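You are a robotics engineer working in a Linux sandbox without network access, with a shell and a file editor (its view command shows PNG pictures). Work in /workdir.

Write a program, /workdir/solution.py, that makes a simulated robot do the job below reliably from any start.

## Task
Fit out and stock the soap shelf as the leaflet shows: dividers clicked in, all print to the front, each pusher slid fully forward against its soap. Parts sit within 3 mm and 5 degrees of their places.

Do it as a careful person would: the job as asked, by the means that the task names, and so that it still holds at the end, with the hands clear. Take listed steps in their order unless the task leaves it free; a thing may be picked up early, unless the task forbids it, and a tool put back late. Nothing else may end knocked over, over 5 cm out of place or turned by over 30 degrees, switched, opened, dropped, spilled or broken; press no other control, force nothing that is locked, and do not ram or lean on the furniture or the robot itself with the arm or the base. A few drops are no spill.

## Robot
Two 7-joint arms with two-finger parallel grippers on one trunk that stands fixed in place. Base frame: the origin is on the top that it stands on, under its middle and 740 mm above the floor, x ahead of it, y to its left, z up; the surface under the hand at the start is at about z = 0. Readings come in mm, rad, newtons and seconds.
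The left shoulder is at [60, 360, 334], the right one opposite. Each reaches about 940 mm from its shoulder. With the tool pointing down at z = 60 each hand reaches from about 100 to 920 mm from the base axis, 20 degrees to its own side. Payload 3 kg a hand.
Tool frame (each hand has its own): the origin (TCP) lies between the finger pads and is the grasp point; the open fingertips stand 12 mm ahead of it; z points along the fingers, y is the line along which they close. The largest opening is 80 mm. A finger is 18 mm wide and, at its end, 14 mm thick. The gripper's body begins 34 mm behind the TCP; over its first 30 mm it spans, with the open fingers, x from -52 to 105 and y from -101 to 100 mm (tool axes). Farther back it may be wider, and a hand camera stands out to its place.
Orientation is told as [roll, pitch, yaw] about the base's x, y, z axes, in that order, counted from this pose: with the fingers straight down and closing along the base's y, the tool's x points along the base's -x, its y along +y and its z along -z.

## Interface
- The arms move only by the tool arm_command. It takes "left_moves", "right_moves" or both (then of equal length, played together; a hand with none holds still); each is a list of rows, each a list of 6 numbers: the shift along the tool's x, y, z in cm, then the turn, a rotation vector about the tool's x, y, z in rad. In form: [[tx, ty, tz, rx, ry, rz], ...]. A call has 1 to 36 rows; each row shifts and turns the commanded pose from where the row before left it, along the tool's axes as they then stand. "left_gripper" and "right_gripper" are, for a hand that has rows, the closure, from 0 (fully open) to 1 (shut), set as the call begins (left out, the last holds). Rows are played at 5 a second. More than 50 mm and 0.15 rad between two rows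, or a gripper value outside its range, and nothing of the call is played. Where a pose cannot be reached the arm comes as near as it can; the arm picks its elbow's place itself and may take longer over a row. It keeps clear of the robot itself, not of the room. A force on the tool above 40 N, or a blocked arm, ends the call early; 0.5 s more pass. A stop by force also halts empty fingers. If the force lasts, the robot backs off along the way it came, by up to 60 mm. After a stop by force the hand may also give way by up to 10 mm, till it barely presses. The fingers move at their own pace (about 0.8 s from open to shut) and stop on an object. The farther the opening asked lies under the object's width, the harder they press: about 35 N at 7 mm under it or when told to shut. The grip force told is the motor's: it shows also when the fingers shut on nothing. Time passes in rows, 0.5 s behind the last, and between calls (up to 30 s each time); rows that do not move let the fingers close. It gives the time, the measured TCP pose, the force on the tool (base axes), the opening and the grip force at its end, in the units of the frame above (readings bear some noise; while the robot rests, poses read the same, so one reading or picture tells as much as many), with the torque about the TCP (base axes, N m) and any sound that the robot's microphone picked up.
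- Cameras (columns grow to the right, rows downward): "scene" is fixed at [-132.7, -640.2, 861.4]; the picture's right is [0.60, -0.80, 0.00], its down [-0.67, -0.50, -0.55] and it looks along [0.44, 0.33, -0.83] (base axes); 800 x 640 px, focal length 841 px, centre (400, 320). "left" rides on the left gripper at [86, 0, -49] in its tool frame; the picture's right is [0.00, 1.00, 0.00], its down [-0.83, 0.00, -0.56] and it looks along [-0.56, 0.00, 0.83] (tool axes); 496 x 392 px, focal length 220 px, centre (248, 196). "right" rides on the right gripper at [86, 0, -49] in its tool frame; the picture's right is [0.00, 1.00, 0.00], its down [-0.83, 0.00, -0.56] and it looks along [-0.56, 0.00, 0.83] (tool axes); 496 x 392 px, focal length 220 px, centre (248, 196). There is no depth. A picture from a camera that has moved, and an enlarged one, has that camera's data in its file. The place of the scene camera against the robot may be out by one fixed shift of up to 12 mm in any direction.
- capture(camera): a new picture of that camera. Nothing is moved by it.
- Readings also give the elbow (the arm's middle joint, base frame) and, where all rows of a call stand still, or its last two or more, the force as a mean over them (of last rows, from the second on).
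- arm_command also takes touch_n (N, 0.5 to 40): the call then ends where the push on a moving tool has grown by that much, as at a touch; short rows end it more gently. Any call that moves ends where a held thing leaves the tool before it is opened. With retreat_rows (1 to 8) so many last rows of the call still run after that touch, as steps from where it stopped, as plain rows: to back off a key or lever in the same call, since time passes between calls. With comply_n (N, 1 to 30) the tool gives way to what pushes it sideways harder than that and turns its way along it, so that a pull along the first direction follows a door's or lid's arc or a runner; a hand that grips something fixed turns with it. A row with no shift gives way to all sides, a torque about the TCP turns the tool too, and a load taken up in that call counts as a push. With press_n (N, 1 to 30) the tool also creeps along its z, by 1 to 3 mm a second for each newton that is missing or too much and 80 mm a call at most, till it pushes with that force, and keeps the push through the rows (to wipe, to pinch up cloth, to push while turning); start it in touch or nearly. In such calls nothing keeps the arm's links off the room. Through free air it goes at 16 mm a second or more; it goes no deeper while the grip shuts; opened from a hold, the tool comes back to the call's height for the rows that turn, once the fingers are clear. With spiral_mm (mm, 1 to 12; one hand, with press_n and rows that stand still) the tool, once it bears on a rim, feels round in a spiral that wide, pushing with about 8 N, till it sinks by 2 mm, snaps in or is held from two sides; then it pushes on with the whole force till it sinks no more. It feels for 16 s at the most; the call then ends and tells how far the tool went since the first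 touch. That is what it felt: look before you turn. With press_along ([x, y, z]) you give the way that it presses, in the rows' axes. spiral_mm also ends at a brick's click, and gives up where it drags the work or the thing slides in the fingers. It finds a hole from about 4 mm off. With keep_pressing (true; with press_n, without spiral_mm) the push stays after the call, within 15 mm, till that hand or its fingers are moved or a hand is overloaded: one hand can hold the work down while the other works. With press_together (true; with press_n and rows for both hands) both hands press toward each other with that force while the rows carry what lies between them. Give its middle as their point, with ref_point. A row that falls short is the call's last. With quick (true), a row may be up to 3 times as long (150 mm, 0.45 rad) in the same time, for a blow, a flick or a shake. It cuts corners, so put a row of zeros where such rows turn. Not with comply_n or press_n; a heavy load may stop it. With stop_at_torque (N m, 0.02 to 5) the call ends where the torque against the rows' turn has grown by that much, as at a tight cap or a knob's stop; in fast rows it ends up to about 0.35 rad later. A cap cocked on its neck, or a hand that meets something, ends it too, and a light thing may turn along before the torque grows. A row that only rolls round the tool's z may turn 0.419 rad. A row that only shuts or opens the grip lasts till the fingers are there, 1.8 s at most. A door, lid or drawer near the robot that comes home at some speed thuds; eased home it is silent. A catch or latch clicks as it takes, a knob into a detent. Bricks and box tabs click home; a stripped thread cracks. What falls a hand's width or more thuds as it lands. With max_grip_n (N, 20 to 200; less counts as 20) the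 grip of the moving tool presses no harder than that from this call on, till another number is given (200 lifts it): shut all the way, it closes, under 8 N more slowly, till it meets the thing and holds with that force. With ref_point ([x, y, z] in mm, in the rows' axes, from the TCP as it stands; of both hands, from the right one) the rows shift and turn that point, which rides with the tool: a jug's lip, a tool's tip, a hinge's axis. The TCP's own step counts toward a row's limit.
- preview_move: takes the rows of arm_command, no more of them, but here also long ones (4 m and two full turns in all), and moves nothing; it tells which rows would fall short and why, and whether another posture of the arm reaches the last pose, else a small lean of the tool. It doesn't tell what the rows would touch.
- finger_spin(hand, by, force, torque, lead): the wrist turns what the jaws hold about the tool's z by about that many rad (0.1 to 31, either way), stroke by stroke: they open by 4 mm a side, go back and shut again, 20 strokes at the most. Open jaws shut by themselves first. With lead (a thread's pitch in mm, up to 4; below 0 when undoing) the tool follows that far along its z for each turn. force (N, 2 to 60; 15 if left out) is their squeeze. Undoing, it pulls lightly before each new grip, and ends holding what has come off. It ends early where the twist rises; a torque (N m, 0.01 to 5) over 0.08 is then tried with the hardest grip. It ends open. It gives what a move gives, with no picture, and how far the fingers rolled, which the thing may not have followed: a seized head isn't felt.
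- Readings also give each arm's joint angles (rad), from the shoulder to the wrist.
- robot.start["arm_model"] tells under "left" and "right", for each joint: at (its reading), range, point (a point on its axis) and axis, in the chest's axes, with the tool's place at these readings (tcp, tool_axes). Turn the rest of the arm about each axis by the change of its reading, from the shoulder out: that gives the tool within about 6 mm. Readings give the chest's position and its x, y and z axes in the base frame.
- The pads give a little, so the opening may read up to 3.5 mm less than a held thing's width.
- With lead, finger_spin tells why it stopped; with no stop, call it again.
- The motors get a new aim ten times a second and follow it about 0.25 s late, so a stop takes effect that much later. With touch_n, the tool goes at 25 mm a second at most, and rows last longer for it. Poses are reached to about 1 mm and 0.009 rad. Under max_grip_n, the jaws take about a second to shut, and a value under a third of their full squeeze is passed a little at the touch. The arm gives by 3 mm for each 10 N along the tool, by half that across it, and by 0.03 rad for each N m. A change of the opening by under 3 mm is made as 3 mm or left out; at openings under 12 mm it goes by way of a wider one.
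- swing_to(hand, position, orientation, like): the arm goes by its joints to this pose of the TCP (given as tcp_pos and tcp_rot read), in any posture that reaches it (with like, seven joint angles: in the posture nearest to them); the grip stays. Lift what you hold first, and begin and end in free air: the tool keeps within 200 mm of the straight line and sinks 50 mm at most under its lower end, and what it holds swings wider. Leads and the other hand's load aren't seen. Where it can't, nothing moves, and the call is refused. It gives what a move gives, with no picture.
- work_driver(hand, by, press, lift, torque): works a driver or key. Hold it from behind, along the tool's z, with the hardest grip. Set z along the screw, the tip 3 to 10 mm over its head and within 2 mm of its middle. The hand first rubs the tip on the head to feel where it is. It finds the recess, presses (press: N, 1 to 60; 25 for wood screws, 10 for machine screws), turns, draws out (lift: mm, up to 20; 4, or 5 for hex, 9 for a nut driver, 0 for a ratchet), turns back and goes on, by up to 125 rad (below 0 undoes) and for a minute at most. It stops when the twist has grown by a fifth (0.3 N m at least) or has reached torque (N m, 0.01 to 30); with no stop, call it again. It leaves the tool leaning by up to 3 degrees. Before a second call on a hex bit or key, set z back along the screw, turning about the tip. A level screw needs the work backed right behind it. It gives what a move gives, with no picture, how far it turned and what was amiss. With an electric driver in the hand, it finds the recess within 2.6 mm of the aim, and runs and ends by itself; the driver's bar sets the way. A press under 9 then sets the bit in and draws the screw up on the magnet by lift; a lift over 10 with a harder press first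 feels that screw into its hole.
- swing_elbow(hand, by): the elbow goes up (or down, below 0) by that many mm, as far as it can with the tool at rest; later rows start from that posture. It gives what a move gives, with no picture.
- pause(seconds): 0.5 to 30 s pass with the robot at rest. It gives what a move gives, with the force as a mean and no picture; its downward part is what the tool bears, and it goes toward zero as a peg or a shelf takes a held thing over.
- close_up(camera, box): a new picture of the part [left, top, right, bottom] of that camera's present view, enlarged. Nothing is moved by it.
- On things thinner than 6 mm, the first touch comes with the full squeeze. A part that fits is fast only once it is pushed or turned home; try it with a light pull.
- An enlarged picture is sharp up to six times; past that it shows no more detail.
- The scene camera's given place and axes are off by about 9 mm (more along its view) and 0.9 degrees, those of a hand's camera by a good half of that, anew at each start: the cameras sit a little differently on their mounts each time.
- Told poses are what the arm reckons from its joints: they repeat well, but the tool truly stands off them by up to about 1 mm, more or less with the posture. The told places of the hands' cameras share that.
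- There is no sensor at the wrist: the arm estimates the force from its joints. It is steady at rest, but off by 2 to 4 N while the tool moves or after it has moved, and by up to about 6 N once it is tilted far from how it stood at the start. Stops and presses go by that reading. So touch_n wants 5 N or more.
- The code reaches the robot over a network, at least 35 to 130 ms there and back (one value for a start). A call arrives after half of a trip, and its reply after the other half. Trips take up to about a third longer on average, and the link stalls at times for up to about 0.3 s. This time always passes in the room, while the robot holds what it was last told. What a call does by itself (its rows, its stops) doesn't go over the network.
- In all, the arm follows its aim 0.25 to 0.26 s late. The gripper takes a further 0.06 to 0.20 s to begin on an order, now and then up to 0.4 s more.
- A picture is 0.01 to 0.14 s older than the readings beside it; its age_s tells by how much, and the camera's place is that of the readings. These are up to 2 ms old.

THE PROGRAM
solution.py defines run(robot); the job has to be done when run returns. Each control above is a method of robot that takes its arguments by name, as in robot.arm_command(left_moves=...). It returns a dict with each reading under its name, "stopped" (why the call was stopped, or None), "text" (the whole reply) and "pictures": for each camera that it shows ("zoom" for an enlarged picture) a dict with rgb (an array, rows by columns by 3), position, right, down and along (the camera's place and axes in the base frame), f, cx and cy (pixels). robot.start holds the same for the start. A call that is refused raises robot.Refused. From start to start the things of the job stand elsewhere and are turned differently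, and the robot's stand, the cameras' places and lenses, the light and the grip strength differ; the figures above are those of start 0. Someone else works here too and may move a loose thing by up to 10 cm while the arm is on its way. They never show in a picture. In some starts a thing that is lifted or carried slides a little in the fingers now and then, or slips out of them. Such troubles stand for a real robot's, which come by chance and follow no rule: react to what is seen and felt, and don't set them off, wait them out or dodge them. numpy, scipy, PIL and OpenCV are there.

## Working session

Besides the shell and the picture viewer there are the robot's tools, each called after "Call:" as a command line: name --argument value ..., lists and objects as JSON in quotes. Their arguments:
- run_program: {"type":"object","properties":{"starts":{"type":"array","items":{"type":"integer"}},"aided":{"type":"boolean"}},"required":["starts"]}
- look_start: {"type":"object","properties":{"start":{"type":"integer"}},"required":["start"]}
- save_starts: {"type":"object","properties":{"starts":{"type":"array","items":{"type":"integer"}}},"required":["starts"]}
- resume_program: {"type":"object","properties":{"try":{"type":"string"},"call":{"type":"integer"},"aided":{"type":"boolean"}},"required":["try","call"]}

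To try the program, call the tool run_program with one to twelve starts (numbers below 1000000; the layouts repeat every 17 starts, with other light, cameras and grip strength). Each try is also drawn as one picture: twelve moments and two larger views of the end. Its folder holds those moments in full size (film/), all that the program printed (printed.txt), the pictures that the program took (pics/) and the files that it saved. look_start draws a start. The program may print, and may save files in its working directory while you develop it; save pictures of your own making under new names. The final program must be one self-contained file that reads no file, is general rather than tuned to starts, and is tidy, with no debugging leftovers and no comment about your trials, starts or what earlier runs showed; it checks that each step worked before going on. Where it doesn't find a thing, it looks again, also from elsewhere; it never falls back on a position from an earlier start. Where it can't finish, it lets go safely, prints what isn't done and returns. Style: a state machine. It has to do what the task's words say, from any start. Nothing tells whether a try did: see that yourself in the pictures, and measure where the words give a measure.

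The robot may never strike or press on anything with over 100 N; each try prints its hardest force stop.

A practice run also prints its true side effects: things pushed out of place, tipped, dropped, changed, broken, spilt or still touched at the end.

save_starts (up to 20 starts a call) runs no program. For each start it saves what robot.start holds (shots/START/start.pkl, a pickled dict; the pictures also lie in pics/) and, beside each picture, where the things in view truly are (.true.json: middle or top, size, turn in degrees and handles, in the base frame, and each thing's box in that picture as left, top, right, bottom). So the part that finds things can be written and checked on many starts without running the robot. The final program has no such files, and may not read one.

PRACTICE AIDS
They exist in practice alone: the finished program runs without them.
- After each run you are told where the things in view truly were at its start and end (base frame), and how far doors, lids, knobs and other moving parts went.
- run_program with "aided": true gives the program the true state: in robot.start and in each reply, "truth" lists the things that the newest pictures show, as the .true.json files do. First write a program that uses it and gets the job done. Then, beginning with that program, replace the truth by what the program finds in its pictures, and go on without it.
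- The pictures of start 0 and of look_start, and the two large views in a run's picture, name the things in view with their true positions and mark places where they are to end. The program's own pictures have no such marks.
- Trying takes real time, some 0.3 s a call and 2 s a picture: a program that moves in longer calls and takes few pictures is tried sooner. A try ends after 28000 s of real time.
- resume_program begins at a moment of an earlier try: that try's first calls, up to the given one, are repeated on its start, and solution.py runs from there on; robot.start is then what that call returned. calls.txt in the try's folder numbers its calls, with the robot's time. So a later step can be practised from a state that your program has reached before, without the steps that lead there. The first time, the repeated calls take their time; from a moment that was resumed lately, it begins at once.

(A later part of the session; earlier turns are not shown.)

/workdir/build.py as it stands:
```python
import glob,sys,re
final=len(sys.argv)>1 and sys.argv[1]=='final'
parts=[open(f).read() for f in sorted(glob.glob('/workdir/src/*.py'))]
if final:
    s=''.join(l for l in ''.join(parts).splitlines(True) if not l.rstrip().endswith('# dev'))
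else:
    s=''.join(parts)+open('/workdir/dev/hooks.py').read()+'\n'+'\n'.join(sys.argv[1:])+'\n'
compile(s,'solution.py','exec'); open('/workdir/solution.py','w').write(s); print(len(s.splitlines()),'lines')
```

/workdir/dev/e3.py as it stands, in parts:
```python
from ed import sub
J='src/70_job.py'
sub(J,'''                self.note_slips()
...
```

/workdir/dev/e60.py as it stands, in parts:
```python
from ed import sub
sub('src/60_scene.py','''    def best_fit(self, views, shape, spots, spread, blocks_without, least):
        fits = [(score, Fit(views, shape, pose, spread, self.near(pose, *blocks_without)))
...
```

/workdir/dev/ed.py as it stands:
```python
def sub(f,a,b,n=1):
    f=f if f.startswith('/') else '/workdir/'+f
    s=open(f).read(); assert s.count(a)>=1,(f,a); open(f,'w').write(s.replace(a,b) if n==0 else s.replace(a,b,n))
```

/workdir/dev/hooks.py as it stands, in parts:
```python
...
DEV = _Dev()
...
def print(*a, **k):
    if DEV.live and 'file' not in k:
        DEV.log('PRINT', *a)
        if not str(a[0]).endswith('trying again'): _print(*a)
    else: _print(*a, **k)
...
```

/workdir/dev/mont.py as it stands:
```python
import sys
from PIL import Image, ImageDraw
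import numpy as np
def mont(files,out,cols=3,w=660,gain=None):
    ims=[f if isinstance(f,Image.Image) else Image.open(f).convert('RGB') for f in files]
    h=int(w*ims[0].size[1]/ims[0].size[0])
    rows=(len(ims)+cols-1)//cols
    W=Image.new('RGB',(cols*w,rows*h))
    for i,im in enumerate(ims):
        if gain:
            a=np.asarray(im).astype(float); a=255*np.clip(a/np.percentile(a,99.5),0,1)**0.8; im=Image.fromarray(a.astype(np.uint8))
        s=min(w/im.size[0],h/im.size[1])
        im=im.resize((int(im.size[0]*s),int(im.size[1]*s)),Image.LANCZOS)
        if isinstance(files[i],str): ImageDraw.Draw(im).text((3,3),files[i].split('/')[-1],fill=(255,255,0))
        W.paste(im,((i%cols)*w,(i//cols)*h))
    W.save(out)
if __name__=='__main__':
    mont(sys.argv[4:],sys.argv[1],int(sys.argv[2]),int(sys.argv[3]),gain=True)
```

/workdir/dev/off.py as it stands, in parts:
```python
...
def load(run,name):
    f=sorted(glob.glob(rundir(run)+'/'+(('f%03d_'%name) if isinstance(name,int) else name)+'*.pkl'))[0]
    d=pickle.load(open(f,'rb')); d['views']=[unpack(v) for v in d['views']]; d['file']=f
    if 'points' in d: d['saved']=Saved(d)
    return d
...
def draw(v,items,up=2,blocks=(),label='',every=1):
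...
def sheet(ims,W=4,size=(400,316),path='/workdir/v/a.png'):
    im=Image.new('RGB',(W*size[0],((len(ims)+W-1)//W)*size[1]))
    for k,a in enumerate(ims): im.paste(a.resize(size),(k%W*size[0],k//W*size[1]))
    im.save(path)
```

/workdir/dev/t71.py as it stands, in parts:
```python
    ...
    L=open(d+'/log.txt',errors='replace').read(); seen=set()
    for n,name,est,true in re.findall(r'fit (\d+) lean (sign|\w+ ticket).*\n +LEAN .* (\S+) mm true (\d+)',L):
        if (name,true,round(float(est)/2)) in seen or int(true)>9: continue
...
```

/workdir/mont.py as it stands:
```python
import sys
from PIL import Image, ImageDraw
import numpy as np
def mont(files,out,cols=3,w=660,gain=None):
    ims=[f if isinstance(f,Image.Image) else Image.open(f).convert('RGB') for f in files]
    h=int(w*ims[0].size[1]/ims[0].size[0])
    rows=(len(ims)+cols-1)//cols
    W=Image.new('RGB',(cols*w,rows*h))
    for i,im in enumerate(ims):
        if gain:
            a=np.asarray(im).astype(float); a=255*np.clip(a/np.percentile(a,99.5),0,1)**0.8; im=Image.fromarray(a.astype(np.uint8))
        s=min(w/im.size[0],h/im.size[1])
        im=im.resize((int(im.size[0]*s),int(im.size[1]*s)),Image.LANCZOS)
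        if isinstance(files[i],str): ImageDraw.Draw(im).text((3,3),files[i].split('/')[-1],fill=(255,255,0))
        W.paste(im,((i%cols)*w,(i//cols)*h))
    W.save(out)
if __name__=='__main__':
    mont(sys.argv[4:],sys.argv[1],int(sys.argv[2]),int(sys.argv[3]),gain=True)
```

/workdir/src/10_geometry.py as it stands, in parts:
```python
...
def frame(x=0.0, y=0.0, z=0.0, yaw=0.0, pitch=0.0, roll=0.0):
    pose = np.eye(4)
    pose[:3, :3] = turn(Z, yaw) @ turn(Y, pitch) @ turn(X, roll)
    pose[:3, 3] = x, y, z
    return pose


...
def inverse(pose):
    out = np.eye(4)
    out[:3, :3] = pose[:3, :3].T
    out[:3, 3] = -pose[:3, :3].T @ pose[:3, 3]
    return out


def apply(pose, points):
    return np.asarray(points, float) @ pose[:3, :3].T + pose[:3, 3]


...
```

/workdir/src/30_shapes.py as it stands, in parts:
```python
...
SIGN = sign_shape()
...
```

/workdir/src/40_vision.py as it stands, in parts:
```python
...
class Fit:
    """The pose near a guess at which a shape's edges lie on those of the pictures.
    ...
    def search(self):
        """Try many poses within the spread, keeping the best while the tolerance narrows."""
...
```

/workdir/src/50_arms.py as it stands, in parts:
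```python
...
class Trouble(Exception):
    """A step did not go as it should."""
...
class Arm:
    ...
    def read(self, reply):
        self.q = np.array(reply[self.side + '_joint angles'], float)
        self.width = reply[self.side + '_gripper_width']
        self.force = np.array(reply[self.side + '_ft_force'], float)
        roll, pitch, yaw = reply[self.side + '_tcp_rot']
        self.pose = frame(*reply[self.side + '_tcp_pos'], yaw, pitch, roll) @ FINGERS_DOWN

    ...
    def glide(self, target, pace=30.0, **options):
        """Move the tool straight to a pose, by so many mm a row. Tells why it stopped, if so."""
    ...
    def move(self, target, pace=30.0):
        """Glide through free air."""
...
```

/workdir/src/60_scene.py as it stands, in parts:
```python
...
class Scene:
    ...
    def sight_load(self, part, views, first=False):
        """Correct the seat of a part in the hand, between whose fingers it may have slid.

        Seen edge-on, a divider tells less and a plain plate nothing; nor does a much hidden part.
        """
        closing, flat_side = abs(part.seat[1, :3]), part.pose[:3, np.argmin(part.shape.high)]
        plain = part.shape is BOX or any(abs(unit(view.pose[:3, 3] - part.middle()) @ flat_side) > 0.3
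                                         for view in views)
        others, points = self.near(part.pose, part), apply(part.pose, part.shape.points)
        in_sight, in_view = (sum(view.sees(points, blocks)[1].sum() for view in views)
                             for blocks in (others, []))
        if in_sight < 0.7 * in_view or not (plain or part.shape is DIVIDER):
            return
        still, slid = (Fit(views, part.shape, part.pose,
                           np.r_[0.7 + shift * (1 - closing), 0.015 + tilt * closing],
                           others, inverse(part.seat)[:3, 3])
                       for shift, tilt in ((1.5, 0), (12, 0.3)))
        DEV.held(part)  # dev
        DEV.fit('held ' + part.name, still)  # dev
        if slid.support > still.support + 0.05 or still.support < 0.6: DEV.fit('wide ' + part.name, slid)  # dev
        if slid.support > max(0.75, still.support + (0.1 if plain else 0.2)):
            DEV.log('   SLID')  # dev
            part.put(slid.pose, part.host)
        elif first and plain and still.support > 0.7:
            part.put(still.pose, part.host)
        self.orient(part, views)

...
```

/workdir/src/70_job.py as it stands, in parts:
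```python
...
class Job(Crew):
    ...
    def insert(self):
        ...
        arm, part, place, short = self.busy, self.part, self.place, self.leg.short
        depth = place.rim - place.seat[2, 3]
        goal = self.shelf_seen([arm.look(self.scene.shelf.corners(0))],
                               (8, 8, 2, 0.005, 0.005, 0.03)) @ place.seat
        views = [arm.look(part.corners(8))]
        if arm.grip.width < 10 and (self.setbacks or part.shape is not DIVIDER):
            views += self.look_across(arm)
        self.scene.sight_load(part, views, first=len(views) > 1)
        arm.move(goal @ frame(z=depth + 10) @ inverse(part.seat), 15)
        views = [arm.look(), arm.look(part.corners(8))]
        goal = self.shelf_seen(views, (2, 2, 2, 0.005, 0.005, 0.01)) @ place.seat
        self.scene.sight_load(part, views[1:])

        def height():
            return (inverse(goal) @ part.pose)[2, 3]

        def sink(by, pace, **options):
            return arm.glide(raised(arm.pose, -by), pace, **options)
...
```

View /workdir/v/a.png

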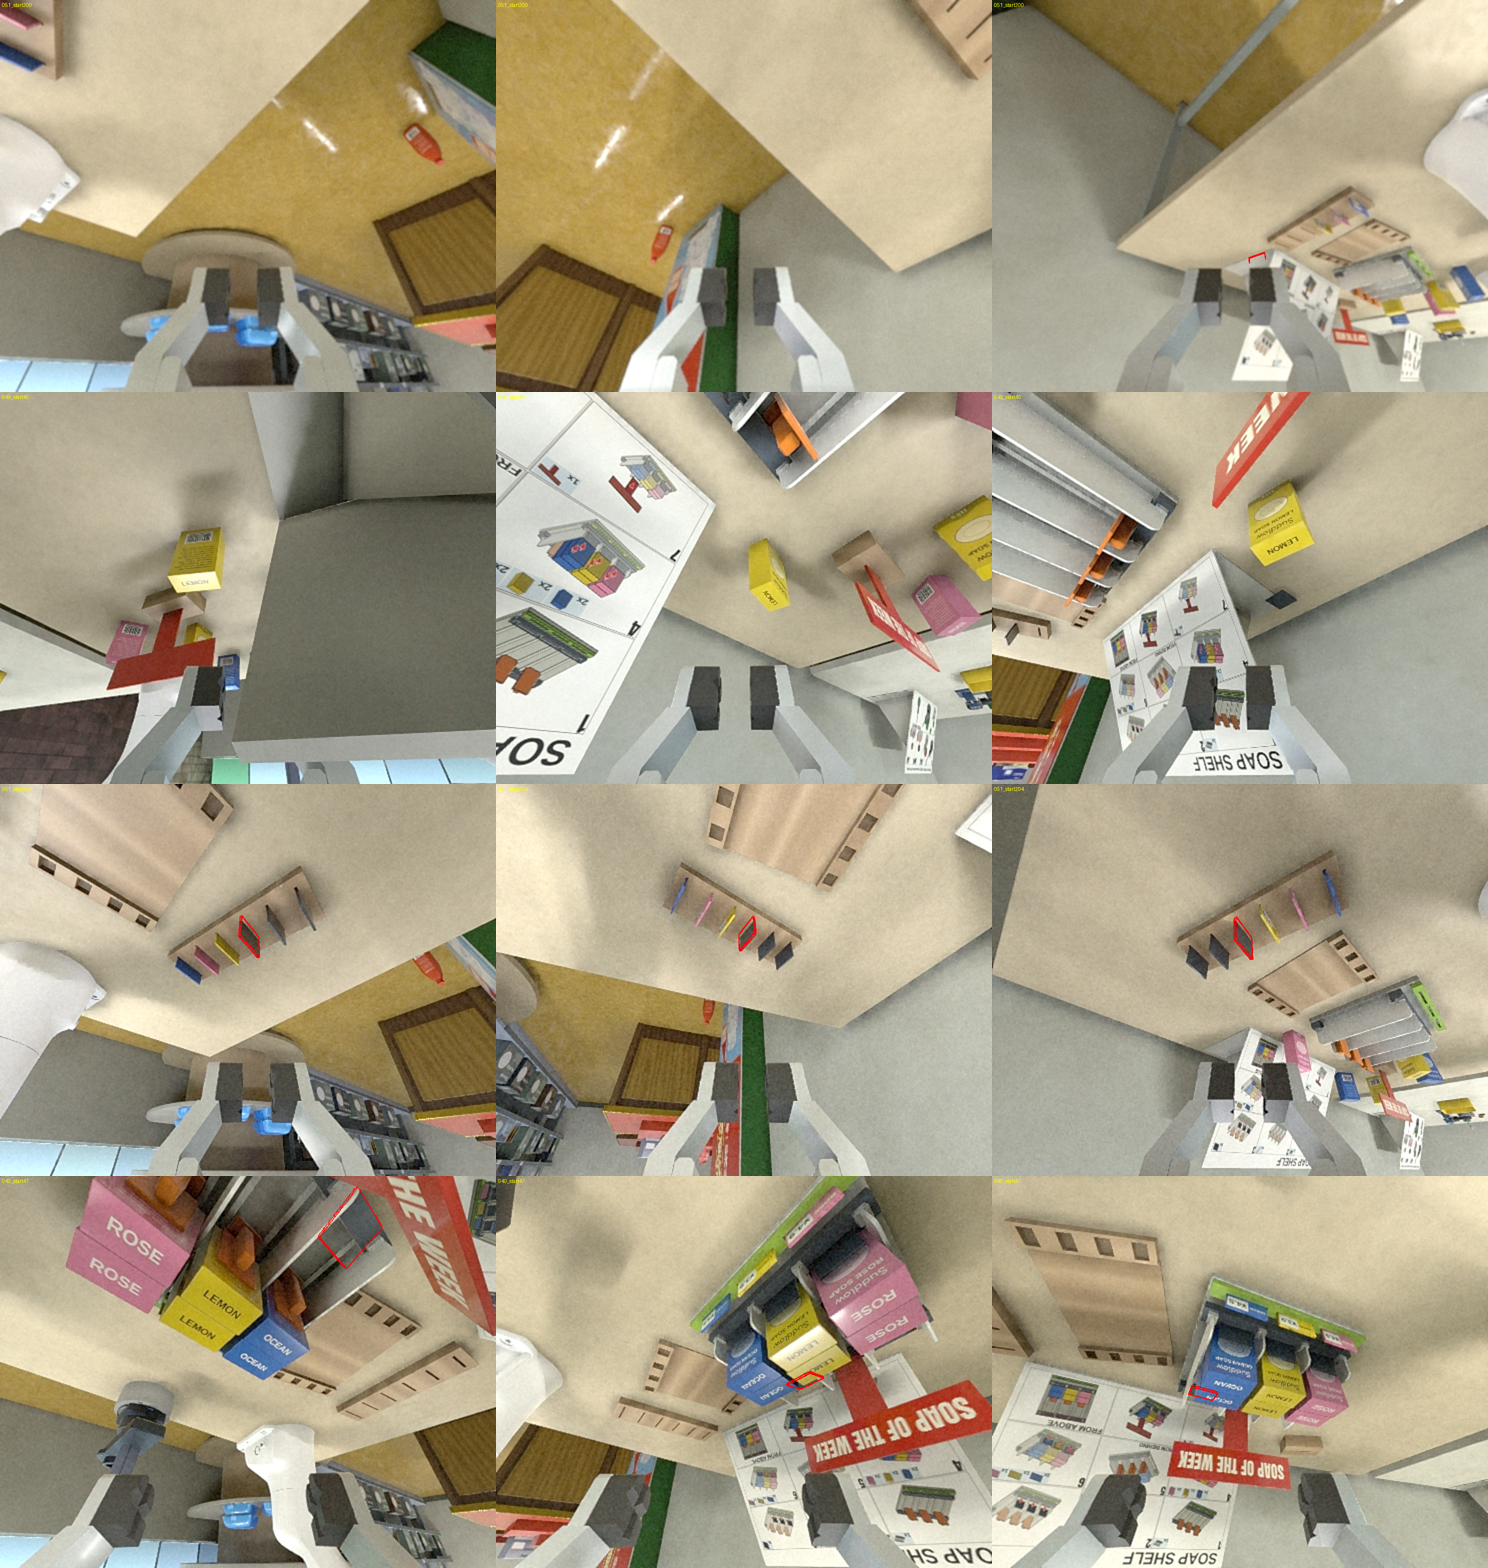

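```bash
cd /workdir; sed -n '/^class Fit/,/^def steady_fit/p' src/40_vision.py; sed -n '/^def steady_fit/,/^def /p' src/40_vision.py; cat dev/t97.py
```

```text
class Fit:
    """The pose near a guess at which a shape's edges lie on those of the pictures.

    The spread tells how far off the guess may be: three shifts and three turns in the shape's
    axes, about the pivot. Support is the share of visible edge points that found their edge.
    """

    def __init__(self, views, shape, guess, spread, blocks=(), pivot=(0, 0, 0)):
        self.views, self.shape, self.guess = views, shape, guess
        self.blocks, self.pivot = list(blocks), np.array(pivot, float)
        self.spread = np.maximum(np.array(spread, float), 1e-5)
        self.change, self.support, self.marks = np.zeros(6), 0.0, []
        self.visible = sum(len(trace.points) for trace in self.traces())
        if self.visible:
            self.search()
            for reach in (3, 2, 2):
                self.refine(reach)

    @property
    def pose(self):
        return self.guess @ frame(*self.pivot) @ nudge(self.change) @ frame(*-self.pivot)

    def traces(self):
        traces = [Trace(v, self.shape, self.pose, self.blocks, self.pivot) for v in self.views]
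        traces = [t for t in traces if len(t.points)]
        return traces if sum(len(t.points) for t in traces) > 12 else []

    def search(self):
        """Try many poses within the spread, keeping the best while the tolerance narrows."""
        random, traces = np.random.default_rng(0), self.traces()
        swings = [np.percentile(np.linalg.norm(t.jacobian * self.spread, axis=1), 80) for t in traces]
        weights = fair_weights(traces)
        drawn = np.bincount(random.choice(len(weights), 400, p=weights), minlength=len(weights))
        drawn = np.split(drawn, np.cumsum([len(t.points) for t in traces]))
        tries = random.uniform(-1, 1, (1500, 6)) * self.spread
        tries[0] = 0
        scan = np.linspace(-1, 1, 81)[:, None] * self.spread
        for share in (1 / 8, 1 / 16, 1 / 32, 1 / 64, 1 / 128):
            score = -0.5 * ((tries / self.spread) ** 2).sum(1)
            for trace, swing, count in zip(traces, swings, drawn):
                if count.any():
                    edges = trace.view.edges_near(min(swing * share + 0.5, 20))
                    score += trace.worth(count > 0, tries, edges) @ count[count > 0]
            best = tries[np.argsort(-score)[:20]]
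            if max(swings) * share < 0.5:
                break
            near = best.repeat(40, 0) + random.normal(0, share, (800, 6)) * self.spread
            lines = [np.where(np.arange(6) == axis, scan, best[0]) for axis in range(6)]
            tries = np.clip(np.concatenate([best, near, *lines]), -self.spread, self.spread)
        self.change = best[0]

    def refine(self, reach):
        traces = self.traces()
        found = [t.nearest(reach) for t in traces]
        if sum(good.sum() for _, good in found) < 8:
            self.support = 0.0
            return
        self.marks = [(t.view, t.points[good], t.across[good],
                       t.pixels[good] + offset[good, None] * t.across[good])
                      for t, (offset, good) in zip(traces, found)]
        jacobian = np.concatenate([t.jacobian for t in traces])
        offset, good = (np.concatenate(part) for part in zip(*found))
        step = robust_step(jacobian[good], offset[good], self.spread / 2, self.change)
        self.change += step
        tolerance = np.maximum(1.3, 0.3 * np.linalg.norm(jacobian[:, :3], axis=1))
        self.support = fair_weights(traces) @ (good & (abs(offset - jacobian @ step) < tolerance))


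def steady_fit(views, shape, guess, spread, blocks):
def steady_fit(views, shape, guess, spread, blocks):
    """A fit that takes a thing to have stayed where it was, unless it fits clearly better elsewhere."""
    fit = Fit(views, shape, guess, np.minimum(spread, 2), blocks)
    if fit.support > 0.88 or max(spread) <= 2:
        return fit
    moved = Fit(views, shape, guess, spread, blocks)
    margin = 0.05 + 40 / max(fit.visible, 1) if fit.support > 0.6 else 0
    return moved if moved.support > fit.support + margin else fit


def calibrate(camera, shelf, marks):
import glob,re,os,collections
import numpy as np
C=collections.defaultdict(list)
for d in sorted(glob.glob('/workdir/runs/03[8-9]*')+glob.glob('/workdir/runs/0[4-9]*')):
    if not os.path.exists(d+'/log.txt'): continue
    log=open(d+'/log.txt',errors='ignore').read().splitlines()
    for k,l in enumerate(log):
        t=re.match(r'\s+TRUE (.*) d \[([^\]]*)\] tilt (\d+) believed ([\d.]+)',l)
        if t and ' held ' in log[k+1]:
            e=np.linalg.norm([float(x) for x in t.group(2).split()]); a=abs(float(t.group(3))-float(t.group(4))); a=min(a,abs(180-float(t.group(3))-float(t.group(4))))
            if e>5 or a>6:
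                s=re.search(r'sup ([\d.]+)',log[k+1]).group(1); w=re.search(r'wide.*sup ([\d.]+)',log[k+2]); 
                C[t.group(1).split()[-1]].append('%d/%d°:%s>%s%s'%(e,a,s[1:],w.group(1)[1:] if w else '-','' if 'SLID' in ''.join(log[k+2:k+4]) else '!'+os.path.basename(d)[1:3]+'/'+d.split('start')[-1]))
for k in sorted(C): print(k,len(C[k]),' '.join(C[k])[:1500])
```

```bash
cd /workdir/dev; export OMP_NUM_THREADS=1 OPENBLAS_NUM_THREADS=1
cat > t102.py <<'E'
from off import *
import re
DEV.quiet=True
half=int(sys.argv[1]); n=0
for d in sorted(glob.glob('/workdir/runs/03[8-9]*')+glob.glob('/workdir/runs/0[4-9]*')):
    if not os.path.exists(d+'/log.txt'): continue
    log=open(d+'/log.txt',errors='ignore').read().splitlines()
    for k,l in enumerate(log):
        t=re.match(r'\s+TRUE (.*) d \[([^\]]*)\] tilt (\d+) believed ([\d.]+)',l)
        if not(t and ' held ' in log[k+1]): continue
        dv=np.array([float(x) for x in t.group(2).split()]); e=np.linalg.norm(dv)
        s=float(re.search(r'sup ([\d.]+)',log[k+1]).group(1)); no=int(re.search(r'fit (\d+)',log[k+1]).group(1))
        if 'SLID' in ''.join(log[k+2:k+4]): continue
        if s>=0.7 and e<6: continue
        n+=1
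        if n%2!=half: continue
        try: f=load(d,no)
        except Exception: continue
        if not f['shape']: continue
        shape=globals()[f['shape']]; closing=(f['spread'][:3]<1.0)*1.0
        closing=np.clip(1-(f['spread'][:3]-0.7)/1.5,0,1)
        true=apply(f['guess'],shape.middle+dv); out=[]
        for shift,tilt in ((1.5,0),(12,.3),(25,.55)):
            fit=Fit(f['views'],shape,f['guess'],np.r_[0.7+shift*(1-closing),0.015+tilt*closing],f['blocks'],f['pivot'])
            out.append('%.2f/%d'%(fit.support,np.linalg.norm(apply(fit.pose,shape.middle)-true)))
        print(os.path.basename(d).replace('start',''),no,t.group(1).split()[-1],len(f['views']),'err %d %s° |'%(e,t.group(3)),*out,flush=True)
E
(python3 t102.py 0 > /tmp/s0.txt & python3 t102.py 1 > /tmp/s1.txt; wait); cat /tmp/s0.txt /tmp/s1.txt | sort -k3,3 -k1,1 > /tmp/s.txt; wc -l /tmp/s.txt; awk '$6>5' /tmp/s.txt | head -50; echo; awk '$6<=5' /tmp/s.txt | awk '{split($NF,a,"/"); if (a[1]>0.7 && a[2]>4) print}' | head -30
```

```text
214 /tmp/s.txt
038_5 3 divider 1 err 127 0° | 0.90/127 0.86/127 0.86/127
038_5 5 divider 1 err 293 0° | 0.98/293 0.94/293 0.94/293
038_5 7 divider 1 err 269 0° | 0.94/269 0.91/269 0.95/269
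038_7 3 divider 1 err 126 0° | 0.89/126 0.88/125 0.86/125
038_7 5 divider 1 err 310 0° | 0.87/310 0.86/309 0.87/311
038_7 7 divider 1 err 286 0° | 0.79/286 0.81/286 0.86/286
038_9 3 divider 1 err 126 0° | 0.84/126 0.82/125 0.83/125
038_9 5 divider 1 err 292 0° | 0.94/292 0.95/292 0.95/292
038_9 7 divider 1 err 267 0° | 0.75/267 0.84/268 0.83/268
040_34 3 divider 1 err 127 0° | 0.95/127 0.96/127 0.95/127
040_36 13 divider 1 err 289 0° | 0.88/289 0.86/289 0.85/289
040_36 15 divider 2 err 288 0° | 0.84/288 0.84/288 0.84/288
040_36 24 divider 1 err 289 0° | 0.83/289 0.90/289 0.90/289
040_36 27 divider 2 err 288 0° | 0.90/288 0.90/288 0.90/288
040_36 29 divider 1 err 263 0° | 0.90/263 0.91/263 0.91/263
040_42 3 divider 1 err 126 0° | 0.93/128 0.93/128 0.93/128
040_42 5 divider 1 err 291 0° | 0.94/292 0.94/291 0.94/292
040_42 7 divider 1 err 266 0° | 0.91/266 0.91/267 0.91/267
040_44 3 divider 1 err 125 0° | 0.79/126 0.88/126 0.83/125
040_44 6 divider 1 err 326 0° | 0.89/327 0.86/327 0.90/326
040_44 8 divider 1 err 305 0° | 0.93/305 0.79/305 0.95/305
040_45 3 divider 1 err 126 0° | 0.90/127 0.93/129 0.88/129
040_45 5 divider 1 err 306 0° | 0.88/305 0.91/304 0.93/304
040_45 7 divider 1 err 282 0° | 0.83/282 0.83/282 0.79/281
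040_47 3 divider 1 err 126 0° | 0.98/126 0.97/127 0.97/127
040_47 5 divider 1 err 298 0° | 0.90/298 0.90/298 0.78/297
040_47 7 divider 1 err 272 0° | 0.99/272 0.99/272 0.99/272
040_49 3 divider 1 err 127 0° | 0.83/128 0.83/128 0.85/128
040_49 5 divider 1 err 281 0° | 0.88/281 0.91/282 0.91/282
040_49 7 divider 1 err 255 0° | 0.93/255 0.94/255 0.93/255
041_52 16 divider 1 err 10 2° | 0.80/9 0.81/2 0.48/6
041_52 17 divider 1 err 9 0° | 0.82/8 0.96/4 0.89/5
041_52 19 divider 1 err 10 3° | 0.73/9 0.80/12 0.64/10
041_52 21 divider 1 err 9 1° | 0.80/9 0.92/3 0.80/2
041_52 3 divider 1 err 126 0° | 0.83/127 0.91/128 0.92/128
041_52 6 divider 1 err 298 0° | 0.90/298 0.94/299 0.94/299
041_52 8 divider 1 err 273 0° | 0.96/274 0.99/274 0.99/274
041_53 10 divider 1 err 142 0° | 0.92/143 0.77/142 0.93/143
041_53 12 divider 1 err 130 0° | 0.93/131 0.91/131 0.90/131
041_53 14 divider 1 err 71 0° | 0.89/71 0.86/72 0.75/72
041_56 3 divider 1 err 127 0° | 0.91/126 0.78/122 0.71/114
041_56 5 divider 1 err 293 0° | 0.94/293 0.80/292 0.85/292
041_56 7 divider 1 err 269 0° | 0.92/269 0.84/269 0.85/269
041_65 10 divider 1 err 127 0° | 0.87/127 0.83/125 0.84/124
041_65 12 divider 1 err 130 0° | 0.90/130 0.90/130 0.91/127
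041_65 14 divider 1 err 68 0° | 0.89/68 0.76/69 0.88/68
042_64 3 divider 1 err 126 0° | 0.76/126 0.78/126 0.77/126
042_66 3 divider 1 err 127 0° | 0.89/127 0.88/129 0.89/129
042_66 5 divider 1 err 281 0° | 0.91/281 0.88/281 0.91/282
042_66 7 divider 1 err 256 0° | 0.91/257 0.88/257 0.85/257

040_37 229 sign 2 err 3 0° | 0.70/5 0.70/5 0.71/5
```

```bash
cd /workdir/dev; awk '$6>5 && $6<60 && $3!="divider"' /tmp/s.txt | head -50; echo; awk '$6<=5' /tmp/s.txt | awk '{print $3}' | sort | uniq -c;  awk '$6<=5 && $3=="stop"' /tmp/s.txt | head -8
```

```text
038_5 82 soap 1 err 19 1° | 0.44/18 0.47/9 0.95/1
038_5 85 soap 1 err 19 1° | 0.46/21 0.53/7 0.95/1
038_5 88 soap 1 err 20 1° | 0.55/22 0.43/13 0.55/12
040_37 81 soap 1 err 20 0° | 0.38/18 0.52/8 0.97/1
040_37 84 soap 1 err 20 0° | 0.42/21 0.38/11 0.94/1
040_37 87 soap 1 err 21 0° | 0.43/21 0.53/10 0.90/1
048_112 131 soap 1 err 6 1° | 0.91/2 0.92/2 0.92/2
051_200 116 soap 1 err 6 1° | 0.86/3 0.87/3 0.87/3
038_6 40 stop 1 err 8 1° | 0.92/8 0.96/6 0.76/7
038_6 43 stop 1 err 8 1° | 0.89/8 0.85/2 0.72/6
040_37 44 stop 1 err 11 5° | 0.89/10 0.81/6 0.88/9
049_57 57 stop 2 err 7 11° | 0.75/5 0.78/2 0.75/1
051_200 47 stop 2 err 18 16° | 0.47/17 0.36/14 0.83/1
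038_4 131 ticket 1 err 9 30° | 0.71/9 0.85/5 0.95/8
038_5 160 ticket 1 err 7 5° | 0.00/7 0.00/7 0.00/7
038_5 162 ticket 1 err 7 6° | 0.00/7 0.00/7 0.00/7
038_5 164 ticket 1 err 6 5° | 0.00/6 0.00/6 0.00/6
038_6 158 ticket 1 err 12 147° | 0.83/12 0.99/8 0.97/1

     13 divider
      2 sign
      1 soap
      9 stop
     10 ticket
040_37 40 stop 1 err 5 2° | 0.72/5 0.80/8 0.63/15
042_66 57 stop 2 err 2 0° | 0.66/1 0.72/1 0.77/1
042_68 45 stop 2 err 3 178° | 0.67/1 0.71/1 0.82/0
048_113 46 stop 2 err 2 0° | 0.69/0 0.70/0 0.76/0
048_114 40 stop 2 err 1 0° | 0.65/1 0.71/1 0.69/1
048_114 47 stop 2 err 2 0° | 0.60/1 0.67/1 0.61/2
049_38 44 stop 2 err 1 0° | 0.65/1 0.70/3 0.76/3
049_57 63 stop 2 err 2 0° | 0.66/1 0.75/1 0.76/1
```

```bash
cd /workdir/dev; python3 - <<'E'
from ed import sub
sub('src/60_scene.py',"""        still, slid = (Fit(views, part.shape, part.pose,
                           np.r_[0.7 + shift * (1 - closing), 0.015 + tilt * closing],
                           others, inverse(part.seat)[:3, 3])
                       for shift, tilt in ((1.5, 0), (12, 0.3)))
""","""        fits = (Fit(views, part.shape, part.pose, np.r_[0.7 + shift * (1 - closing), 0.015 + tilt * closing],
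                    others, inverse(part.seat)[:3, 3])
                for shift, tilt in ((1.5, 0), (12, 0.3), (26, 0.55)))
        still, slid = next(fits), next(fits)
        if max(still.support, slid.support) < 0.75:
            slid = max(slid, next(fits), key=lambda fit: fit.support)
""")
sub('src/70_job.py',"""        arm.move(goal @ frame(z=depth + 10) @ inverse(part.seat), 15)
""","""        if arm.glide(goal @ frame(z=depth + 10) @ inverse(part.seat), 5, touch_n=9):
            raise Trouble(f'the {part.name} met something over its place')
""")
E
grep -a -n -A45 "== search  call 327" ../runs/051_start200/log.txt | grep -av "swing\|paint" | cut -c1-220 | head -40
```

```text
327:== search  call 327 t=467 real=316
330-   hunt [(0.0, 0.8), (0.03, 0.74), (-0.19, 0.38), (-0.22, 0.39), (0.07, 0.35), (0.0, 0.74), (-0.37, 0.01), (-0.45, 0.04), (0.03, 0.65), (-0.21, 0.42), (0.07, 0.42), (-0.36, 0.0), (-3.5, 0.0), (-0.24, 0.53)]
331-   fit 049 hunt sup 0.42 n 230 d [-0.97 -1.5  -2.76] [ 11.4 -47.8 -41.1]
336-   hunt [(0.03, 0.46), (0.05, 0.38), (-0.03, 0.65), (-0.09, 0.61), (0.07, 0.71), (0.07, 0.42), (-0.08, 0.42), (-0.08, 0.5), (0.02, 0.44), (0.06, 0.6), (0.05, 0.59), (-0.09, 0.45), (-3.5, 0.0), (-0.34, 0.0)]
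337-   fit 050 hunt sup 0.71 n 490 d [-0.84 -0.2  -1.75] [37.3 83.  22.7]
338-   TRUE front stop d [ 131.  -130.4 -233.3] tilt 0 believed 63.6 OFF
339-  found front stop (array([ 12. , -51.1,  19.7]), 82.8)
342-   hunt [(0.12, 0.18), (0.13, 0.32), (0.09, 0.23), (0.09, 0.37), (0.07, 0.36), (0.09, 0.24), (0.11, 0.38), (0.05, 0.31), (0.12, 0.25), (0.09, 0.29), (0.07, 0.35), (0.1, 0.29), (0.08, 0.29), (-0.34, 0.0)]
343-   fit 051 hunt sup 0.38 n 365 d [-4.16 -2.18  1.12] [ 75.9 -34.1  23.4]
346-   hunt [(0.14, 0.61), (0.12, 0.63), (0.12, 0.63), (0.06, 0.54), (0.08, 0.59), (0.09, 0.6), (-0.0, 0.64), (-0.0, 0.54), (0.09, 0.66), (0.1, 0.74), (0.06, 0.49), (-0.01, 0.68), (-0.22, 0.5), (-0.18, 0.39)]
347-   fit 052 hunt sup 0.74 n 788 d [-4.21  4.67  3.24] [-138.1   11.5 -107.1]
348-   TRUE front stop d [-9.1 -1.8  0.5] tilt 2 believed 28.8 OFF
349-  found front stop (array([291.3, 117.9,  18.9]), -9.5)
350-   fit 053 shelf sup 0.91 n 2447 d [ 0.16  1.18 -1.14] [ 0.  -0.  -5.1]
351-   fit 054 review front stop sup 0.95 n 419 d [-0.35  0.13  0.18] [  9.6 -38.9  -1.3]
353-   fit 055 review front stop sup 0.81 n 704 d [ 0.38 -0.54  0.1 ] [ 6.3 -1.8 -0.1]
355-   hunt [(0.07, 0.61), (0.04, 0.44), (0.08, 0.44), (0.06, 0.45), (0.09, 0.46), (0.07, 0.49), (0.09, 0.57), (0.06, 0.68), (0.06, 0.55), (0.06, 0.42), (0.07, 0.35), (0.07, 0.59), (-0.09, 0.54), (-0.34, 0.0)]
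356-   fit 056 hunt sup 0.68 n 626 d [1.34 1.62 3.34] [ 18.4 -89.9 -36.9]
357-   TRUE front stop d [8.6 0.4 1.1] tilt 2 believed 18.4 OFF
358-  found front stop (array([256.2, 115.9,  14.9]), 1.0)
359-== next_step  call 438 t=624 real=420
360-== choose  call 438 t=624 real=420
361-  plan front stop [256. 116.] front stop cost 5.0 [('left', 'Z/X o10 l0 a0', 0, 111), ('left', 'Z/X o10 l0 a0', 0, 113)]
362-== approach  call 438 t=624 real=422
363-   fit 057 resting front stop sup 0.73 n 159 d [ 0.27 -0.09 -0.04] [-12.3  11.1   5.3]
364-== grasp  call 444 t=637 real=426
365-    glide l [279.3 115.4  81.6] err [-0.6 -0.8  0.6] [ 0. -4.  0.] F [-2.  1.  3.] w 17.1  
366-   fit 058 resting front stop sup 0.80 n 81 d [-0.06 -0.73  0.13] [ -8.6  12.7 -14.4]
367-    glide l [277.  114.8  73.5] err [ 0.1  0.4 -0.1] [1. 4. 2.] F [-1. -0.  3.] w 17.1  
368-    glide l [272.2 114.8  60.2] err [ 0.2 -0.6 -0.1] [1. 4. 2.] F [0. 0. 3.] w 17.1 {'touch_n': 7} 
369-   closed 4.9 [4.9 0.4 1.3] [-0.99  2.28 -1.66 -0.01 -0.    0.01]
370-    glide l [284.2 113.8  87.8] err [-2.3  0.9 -1.2] [ 1. 11. -2.] F [-0.  1.  1.] w 2.4  
371-    glide l [287.3 113.8 167.7] err [-0.6  0.6  0.3] [-4.  2.  3.] F [-0. -1.  1.] w 2.4  
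372-== hold  call 451 t=648 real=431
```

```bash
cd /workdir/runs; for s in 200 201; do echo "# $s"; grep -a -B5 "TROUBLE.*did not get where" 051_start$s/log.txt | cut -c1-260; done; for s in 205 206 214; do echo "# $s"; grep -a -B4 -A3 "TROUBLE.*is not where" 051_start$s/log.txt | grep -av swing| cut -c1-200; done
```

```text
# 200
   TRUE front stop d [  0.9  -2.3 -18.8] tilt 16 believed 0.2 OFF
   fit 047 held front stop sup 0.47 n 433 d [-0.22 -0.15 -0.95] [-1.9  0.  -6.1]
   fit 048 wide front stop sup 0.36 n 433 d [-0.33  2.44 -3.05] [-231.6    1.4    0.1]
    glide r [272.6 -24.2  77.6] err [0.5 4.5 5.4] [15. -6.  2.] F [-0.  8. 17.] w 2.1  
    glide r [272.6 -24.2  77.6] err [0.6 4.  5.1] [ 8. -4.  1.] F [ 0. 15. 30.] w 2.4  
TROUBLE the right hand did not get where it should
--
== grasp  call 717 t=1045 real=723
    glide r [152.1 219.6 114. ] err [-0.1  0.7  2.5] [-4.  1. -1.] F [ 0. -1.  2.] w 73.8  
   fit 105 resting ocean soap sup 0.96 n 200 d [ 2.29 -0.03  1.02] [-0.9  1.6  9. ]
    glide r [149.9 220.  105. ] err [ 2.1  0.3 11.5] [ -4.   1. -10.] F [ 1. -1.  2.] w 73.8  right hand out of reach, approached as far as the arm can: row 1 (row 1: the arm would meet the robot's body; short by 12.0 mm and 0.017 rad)
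    glide r [149.9 220.  105. ] err [ 2.1  0.3 11.5] [ -4.   1. -10.] F [ 1. -1.  2.] w 73.8  right hand out of reach, approached as far as the arm can: row 1 (row 1: the arm would meet the robot's body; short by 12.0 mm and 0.017 rad)
TROUBLE the right hand did not get where it should
# 201
    glide r [ 291.7 -359.    41. ] err [-0.  -0.3 -0.3] [ 0. -1.  1.] F [ 1.  1. -1.] w 68.0 {'touch_n': 7} 
   closed 51.3 [ 1.3  1.3 -0.8] [-0.14  0.3   0.3   0.    0.   -0.  ]
    glide r [ 291.7 -359.3   70.7] err [ 0.5 -0.2  0.1] [0. 0. 0.] F [ 1.  0. -1.] w 51.3  
    glide r [ 291.7 -359.3  161.7] err [  0.3  -0.9 -70.4] [-4.  6. -0.] F [ 2.  0. -1.] w 51.3  right hand out of reach, approached as far as the arm can: row 2 (row 2: the arm can't take that pose from this posture; short by 16.0 mm and 0.0 rad)
    glide r [ 291.7 -359.3  161.7] err [  0.3  -0.8 -70.4] [-4.  6. -0.] F [ 2.  0. -1.] w 51.3  right hand out of reach, approached as far as the arm can: row 1 (row 1: the arm can't take that pose from this posture; short by 18.0 mm and 0.0 rad)
TROUBLE the right hand did not get where it should
# 205
   fit 129 stand sup 0.93 n 216 d [-2.22 -1.42  0.82] [-0.  -0.   3.1]
== grasp  call 717 t=989 real=751
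    glide l [422. 215. 185.] err [-0.1  0.3  0.2] [-4.  2. -1.] F [ 0.  1. -1.] w 16.6  
   fit 130 resting sign sup 0.39 n 442 d [-0.67 -0.07 -0.01] [-1.  20.  19.8]
TROUBLE the sign is not where it was
PRINT the sign is not where it was; trying again
== recover  call 719 t=991 real=752
# 206
== approach  call 926 t=1373 real=960
   fit 169 stand sup 0.24 n 216 d [ 0.51 -6.81  0.03] [ 0.   0.  32.1]
TROUBLE the sign is not where it was
PRINT the sign is not where it was; trying again
== recover  call 935 t=1388 real=964
--
   fit 173 stand sup 0.93 n 214 d [ 2.52 -1.75  0.97] [-0.   0.  -3.7]
== grasp  call 956 t=1417 real=976
    glide l [418.9 100.7 185. ] err [-0.7  0.1 -0.1] [ -2.  -3. -10.] F [ 1. -2.  0.] w 16.9  
   fit 174 resting sign sup 0.49 n 423 d [ 0.3   0.04 -0.03] [ -0.4 -21.6 -23.3]
TROUBLE the sign is not where it was
PRINT the sign is not where it was; trying again
== recover  call 958 t=1419 real=976
# 214
   orient ocean soap [nan nan] [np.int64(0), np.int64(1)]
== grasp  call 552 t=793 real=539
    glide r [267.1 288.9  58. ] err [-1.5  1.2  0.5] [4. 3. 0.] F [-1. -1.  1.] w 74.1  
   fit 098 resting ocean soap sup 0.14 n 200 d [-0.35  3.13  3.07] [23.2 -5.7 -3.1]
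TROUBLE the ocean soap is not where it was
PRINT the ocean soap is not where it was; trying again
== recover  call 554 t=796 real=540
    glide r [265.6 290.1  58.5] err [0.2 0.  0. ] [2. 1. 1.] F [-1. -1.  1.] w 74.1 {'touch_n': 7} 
```

```bash
cd /workdir/dev; export OMP_NUM_THREADS=1 OPENBLAS_NUM_THREADS=1
cat > t103.py <<'E'
from off import *
ims=[]
for r,n in (('051_start205',130),('051_start206',169),('051_start206',174),('051_start214',98)):
    f=load(r,n); ims.append(draw(f['views'][0],[(f['saved'],f['guess'])],blocks=f['blocks'],label=r+' %d'%n))
sheet(ims,2,(600,474))
E
python3 t103.py; cd ../runs; grep -a -B12 "TROUBLE the ocean soap is not where" 051_start214/log.txt | grep -av swing| cut -c1-200 | head -9; grep -a -A12 "TROUBLE the ocean soap is not where" 051_start214/log.txt | grep -av swing| cut -c1-200 | tail -9;  grep -a -B12 -A12 "row 2: the arm can't take" 051_start201/log.txt | cut -c1-160 | grep -a "plan\|swing\|^==\|preview"
```

```text
   TRUE ocean soap d [ 0.  -0.2  0.1] tilt 90 believed 90.0 
  found ocean soap (array([290. , 251.4,  16. ]), 89.9)
== next_step  call 542 t=770 real=524
== choose  call 542 t=770 real=524
  plan ocean soap [290. 251.] second ocean soap cost 10.3 [('right', 'x/Y o17 l0 a0', 0, 125), ('left', 'Z/X o17 l0 a0', 0, 109)]
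== approach  call 542 t=770 real=532
   fit 097 resting ocean soap sup 0.98 n 200 d [-1.45 -0.28 -0.14] [10.3 10.4 -8.6]
   orient ocean soap [nan nan] [np.int64(0), np.int64(1)]
== grasp  call 552 t=793 real=539
    glide r [265.6 290.1  58.5] err [0.2 0.  0. ] [2. 1. 1.] F [-1. -1.  1.] w 74.1 {'touch_n': 7} 
    glide r [265.8 290.1  88.5] err [ 0.1 -0.1 -0.7] [0. 0. 0.] F [-2. -2.  0.] w 74.1  
    glide r [265.9 290.  138.7] err [0.  0.3 0.1] [0. 0. 0.] F [-1. -1.  0.] w 74.1  
   fit 099 stand sup 0.94 n 797 d [ 0.09 -0.08  1.05] [-0.  -0.  -0.7]
   fit 100 review rose soap sup 0.93 n 770 d [ 1.35 -0.09  0.65] [ 2.1 -0.1 -2.4]
   paint 0.96
   fit 101 review ocean soap sup 0.19 n 876 d [ 0.89  0.86 -0.29] [30.3 13.1 30.9]
   paint 0.07
   fit 102 review rose soap sup 0.95 n 957 d [ 0.42 -0.48  0.51] [ 2.8 -4.2 -6.1]
== next_step  call 695 t=1034 real=729
== choose  call 695 t=1034 real=729
  plan rose ticket [ 294. -358.] rose ticket cost 5.0 [('right', 'Z/y o9 l10 a0', 0, 121), ('right', 'Z/y o9 l10 a0', 0, 113)]
== approach  call 695 t=1034 real=786
== grasp  call 701 t=1063 real=792
== recover  call 709 t=1074 real=797
```

View /workdir/v/a.png

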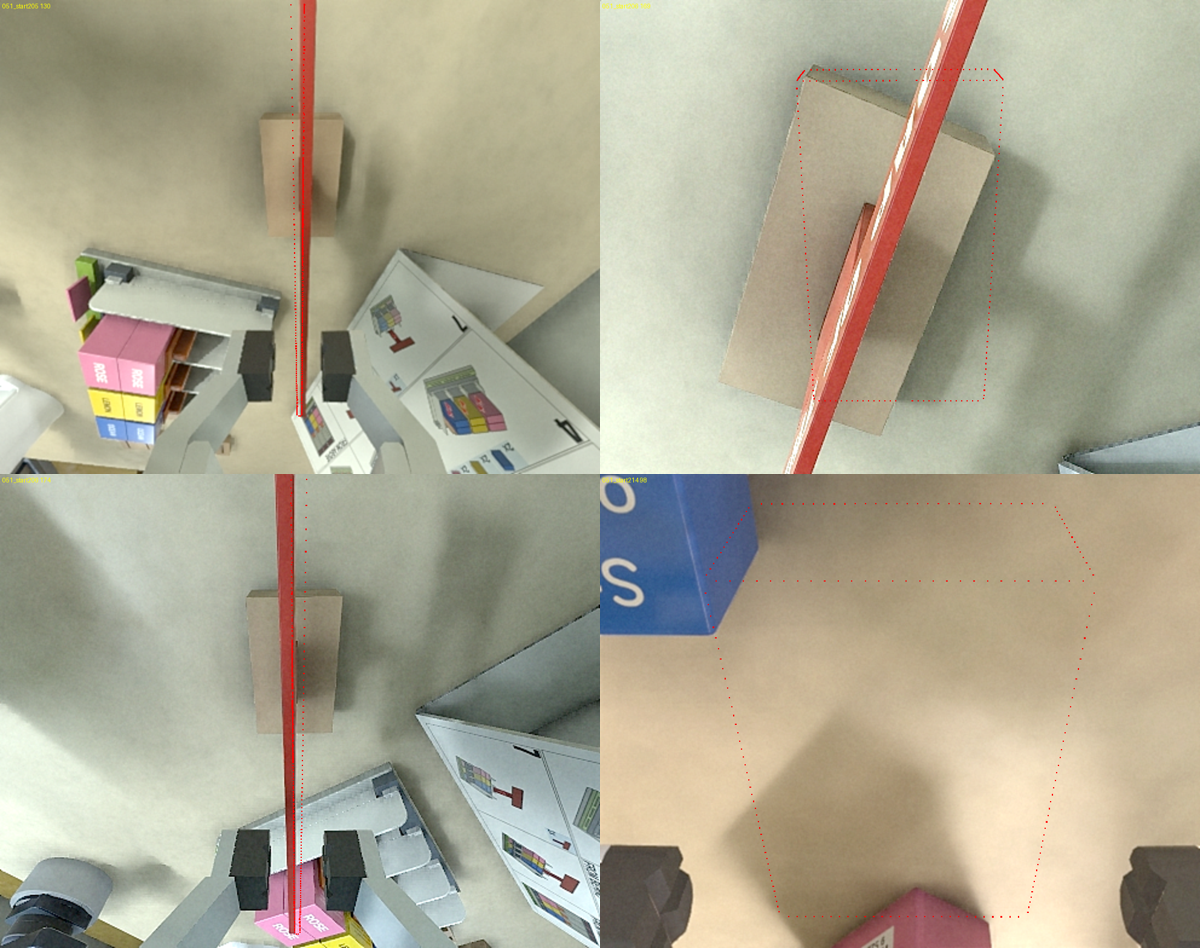

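```bash
cd /workdir/dev; export OMP_NUM_THREADS=1 OPENBLAS_NUM_THREADS=1
cat > t104.py <<'E'
from off import *
import re
DEV.quiet=True
ims=[]
for r,n in (('051_start205',130),('051_start206',174)):
    f=load(r,n)
    for sp,pv in (((3,3,1.5,.03,.03,.04),SIGN.middle),((1.5,3,1.5,.02,.06,.06),(0,0,10))):
        fit=Fit(f['views'],SIGN,f['guess'],sp,f['blocks'],pv); print(fit.support,fit.change*(1,1,1,1e3,1e3,1e3))
        ims.append(draw(f['views'][0],[(f['saved'],fit.pose)],blocks=f['blocks'],label=r+' %d'%n).crop((300,0,700,784)))
sheet(ims,4,(400,784))
out=[]
for d in sorted(glob.glob('/workdir/runs/04*')+glob.glob('/workdir/runs/05*')):
    for p in glob.glob(d+'/f*_resting_sign.pkl'):
        f=load(d,os.path.basename(p)[:5])
        a=Fit(f['views'],SIGN,f['guess'],f['spread'],f['blocks'],f['pivot']); b=Fit(f['views'],SIGN,f['guess'],(1.5,3,1.5,.02,.06,.06),f['blocks'],(0,0,10))
        out.append('%.2f>%.2f'%(a.support,b.support))
print(*sorted(out))
E
python3 t104.py
```

```text
0.38516634647445624 [-0.67 -0.07 -0.01 -1.01 19.97 19.85]
0.8104229132573885 [-2.3  -0.1   0.08 -0.25  8.81  0.56]
0.4937366048638801 [  0.3    0.04  -0.03  -0.37 -21.57 -23.33]
0.8498699839067081 [ 1.84 -0.27  0.17 -0.94 -9.35 -0.11]
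0.39>0.81 0.49>0.85 0.58>0.85 0.67>0.84 0.75>0.85 0.76>0.81 0.79>0.75 0.80>0.87 0.80>0.92 0.81>0.80 0.83>0.85 0.84>0.81 0.84>0.84 0.84>0.89 0.85>0.73 0.85>0.79 0.85>0.84 0.85>0.84 0.85>0.86 0.88>0.80 0.89>0.93 0.92>0.92 0.92>0.94 0.94>0.95 0.94>0.95 0.95>0.76 0.95>0.78 0.95>0.95 0.95>0.95 0.95>0.95 0.95>0.96 0.96>0.93 0.96>0.95 0.96>0.96 0.96>0.96 0.96>0.97 0.96>0.98 0.97>0.74 0.97>0.84 0.97>0.97 0.97>0.98 0.97>0.98 0.97>0.99 0.98>0.61 0.98>0.79 0.98>0.96 0.98>0.98 0.98>1.00 0.99>0.99 0.99>0.99 1.00>0.64 1.00>0.88 1.00>1.00
```

View /workdir/v/a.png

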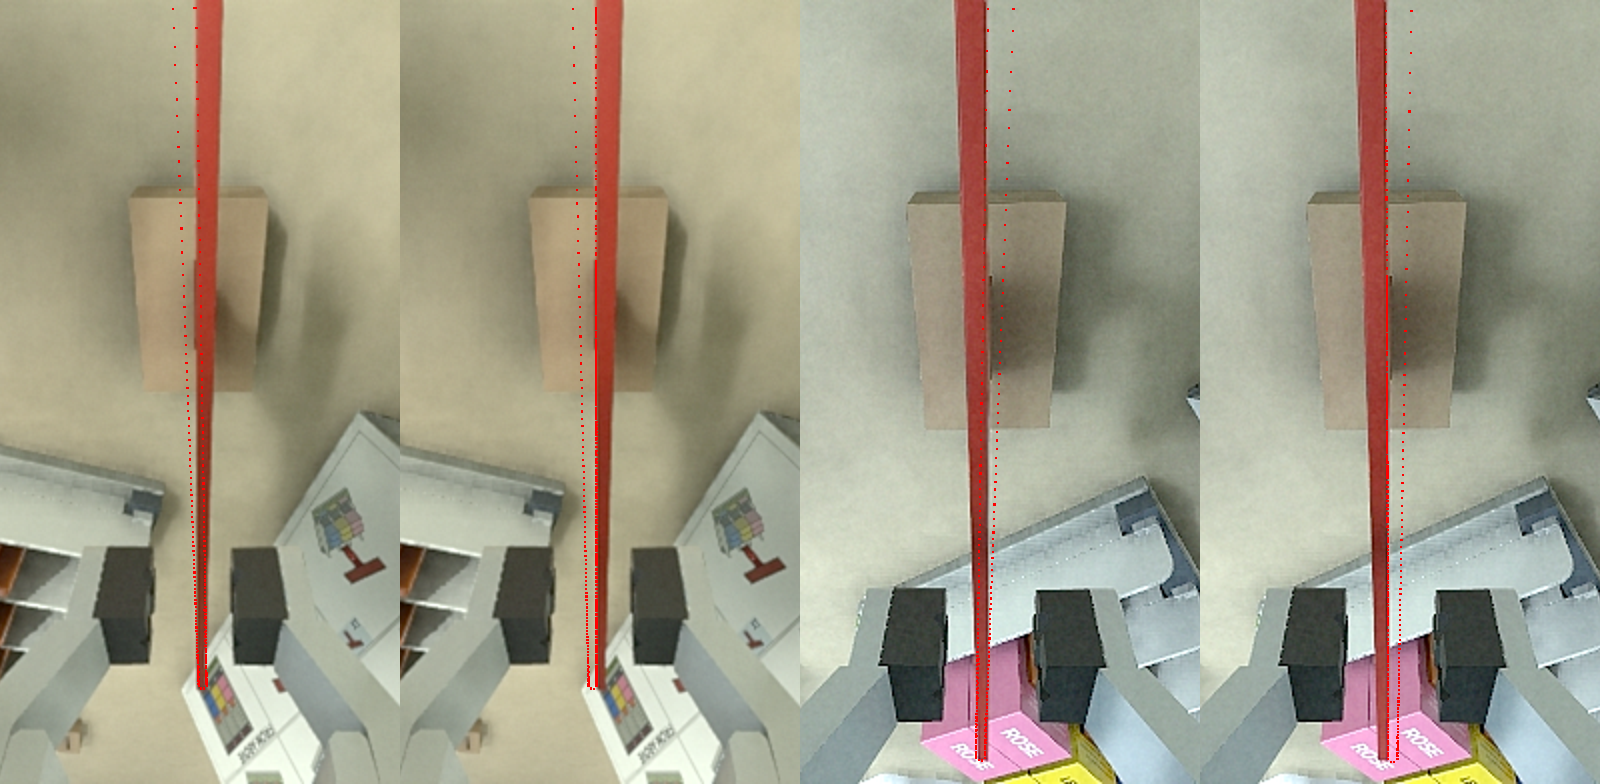

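```bash
cd /workdir; python3 build.py; python3 -c "import ast;ast.parse(open('solution.py').read())"
```

```text
2863 lines
```

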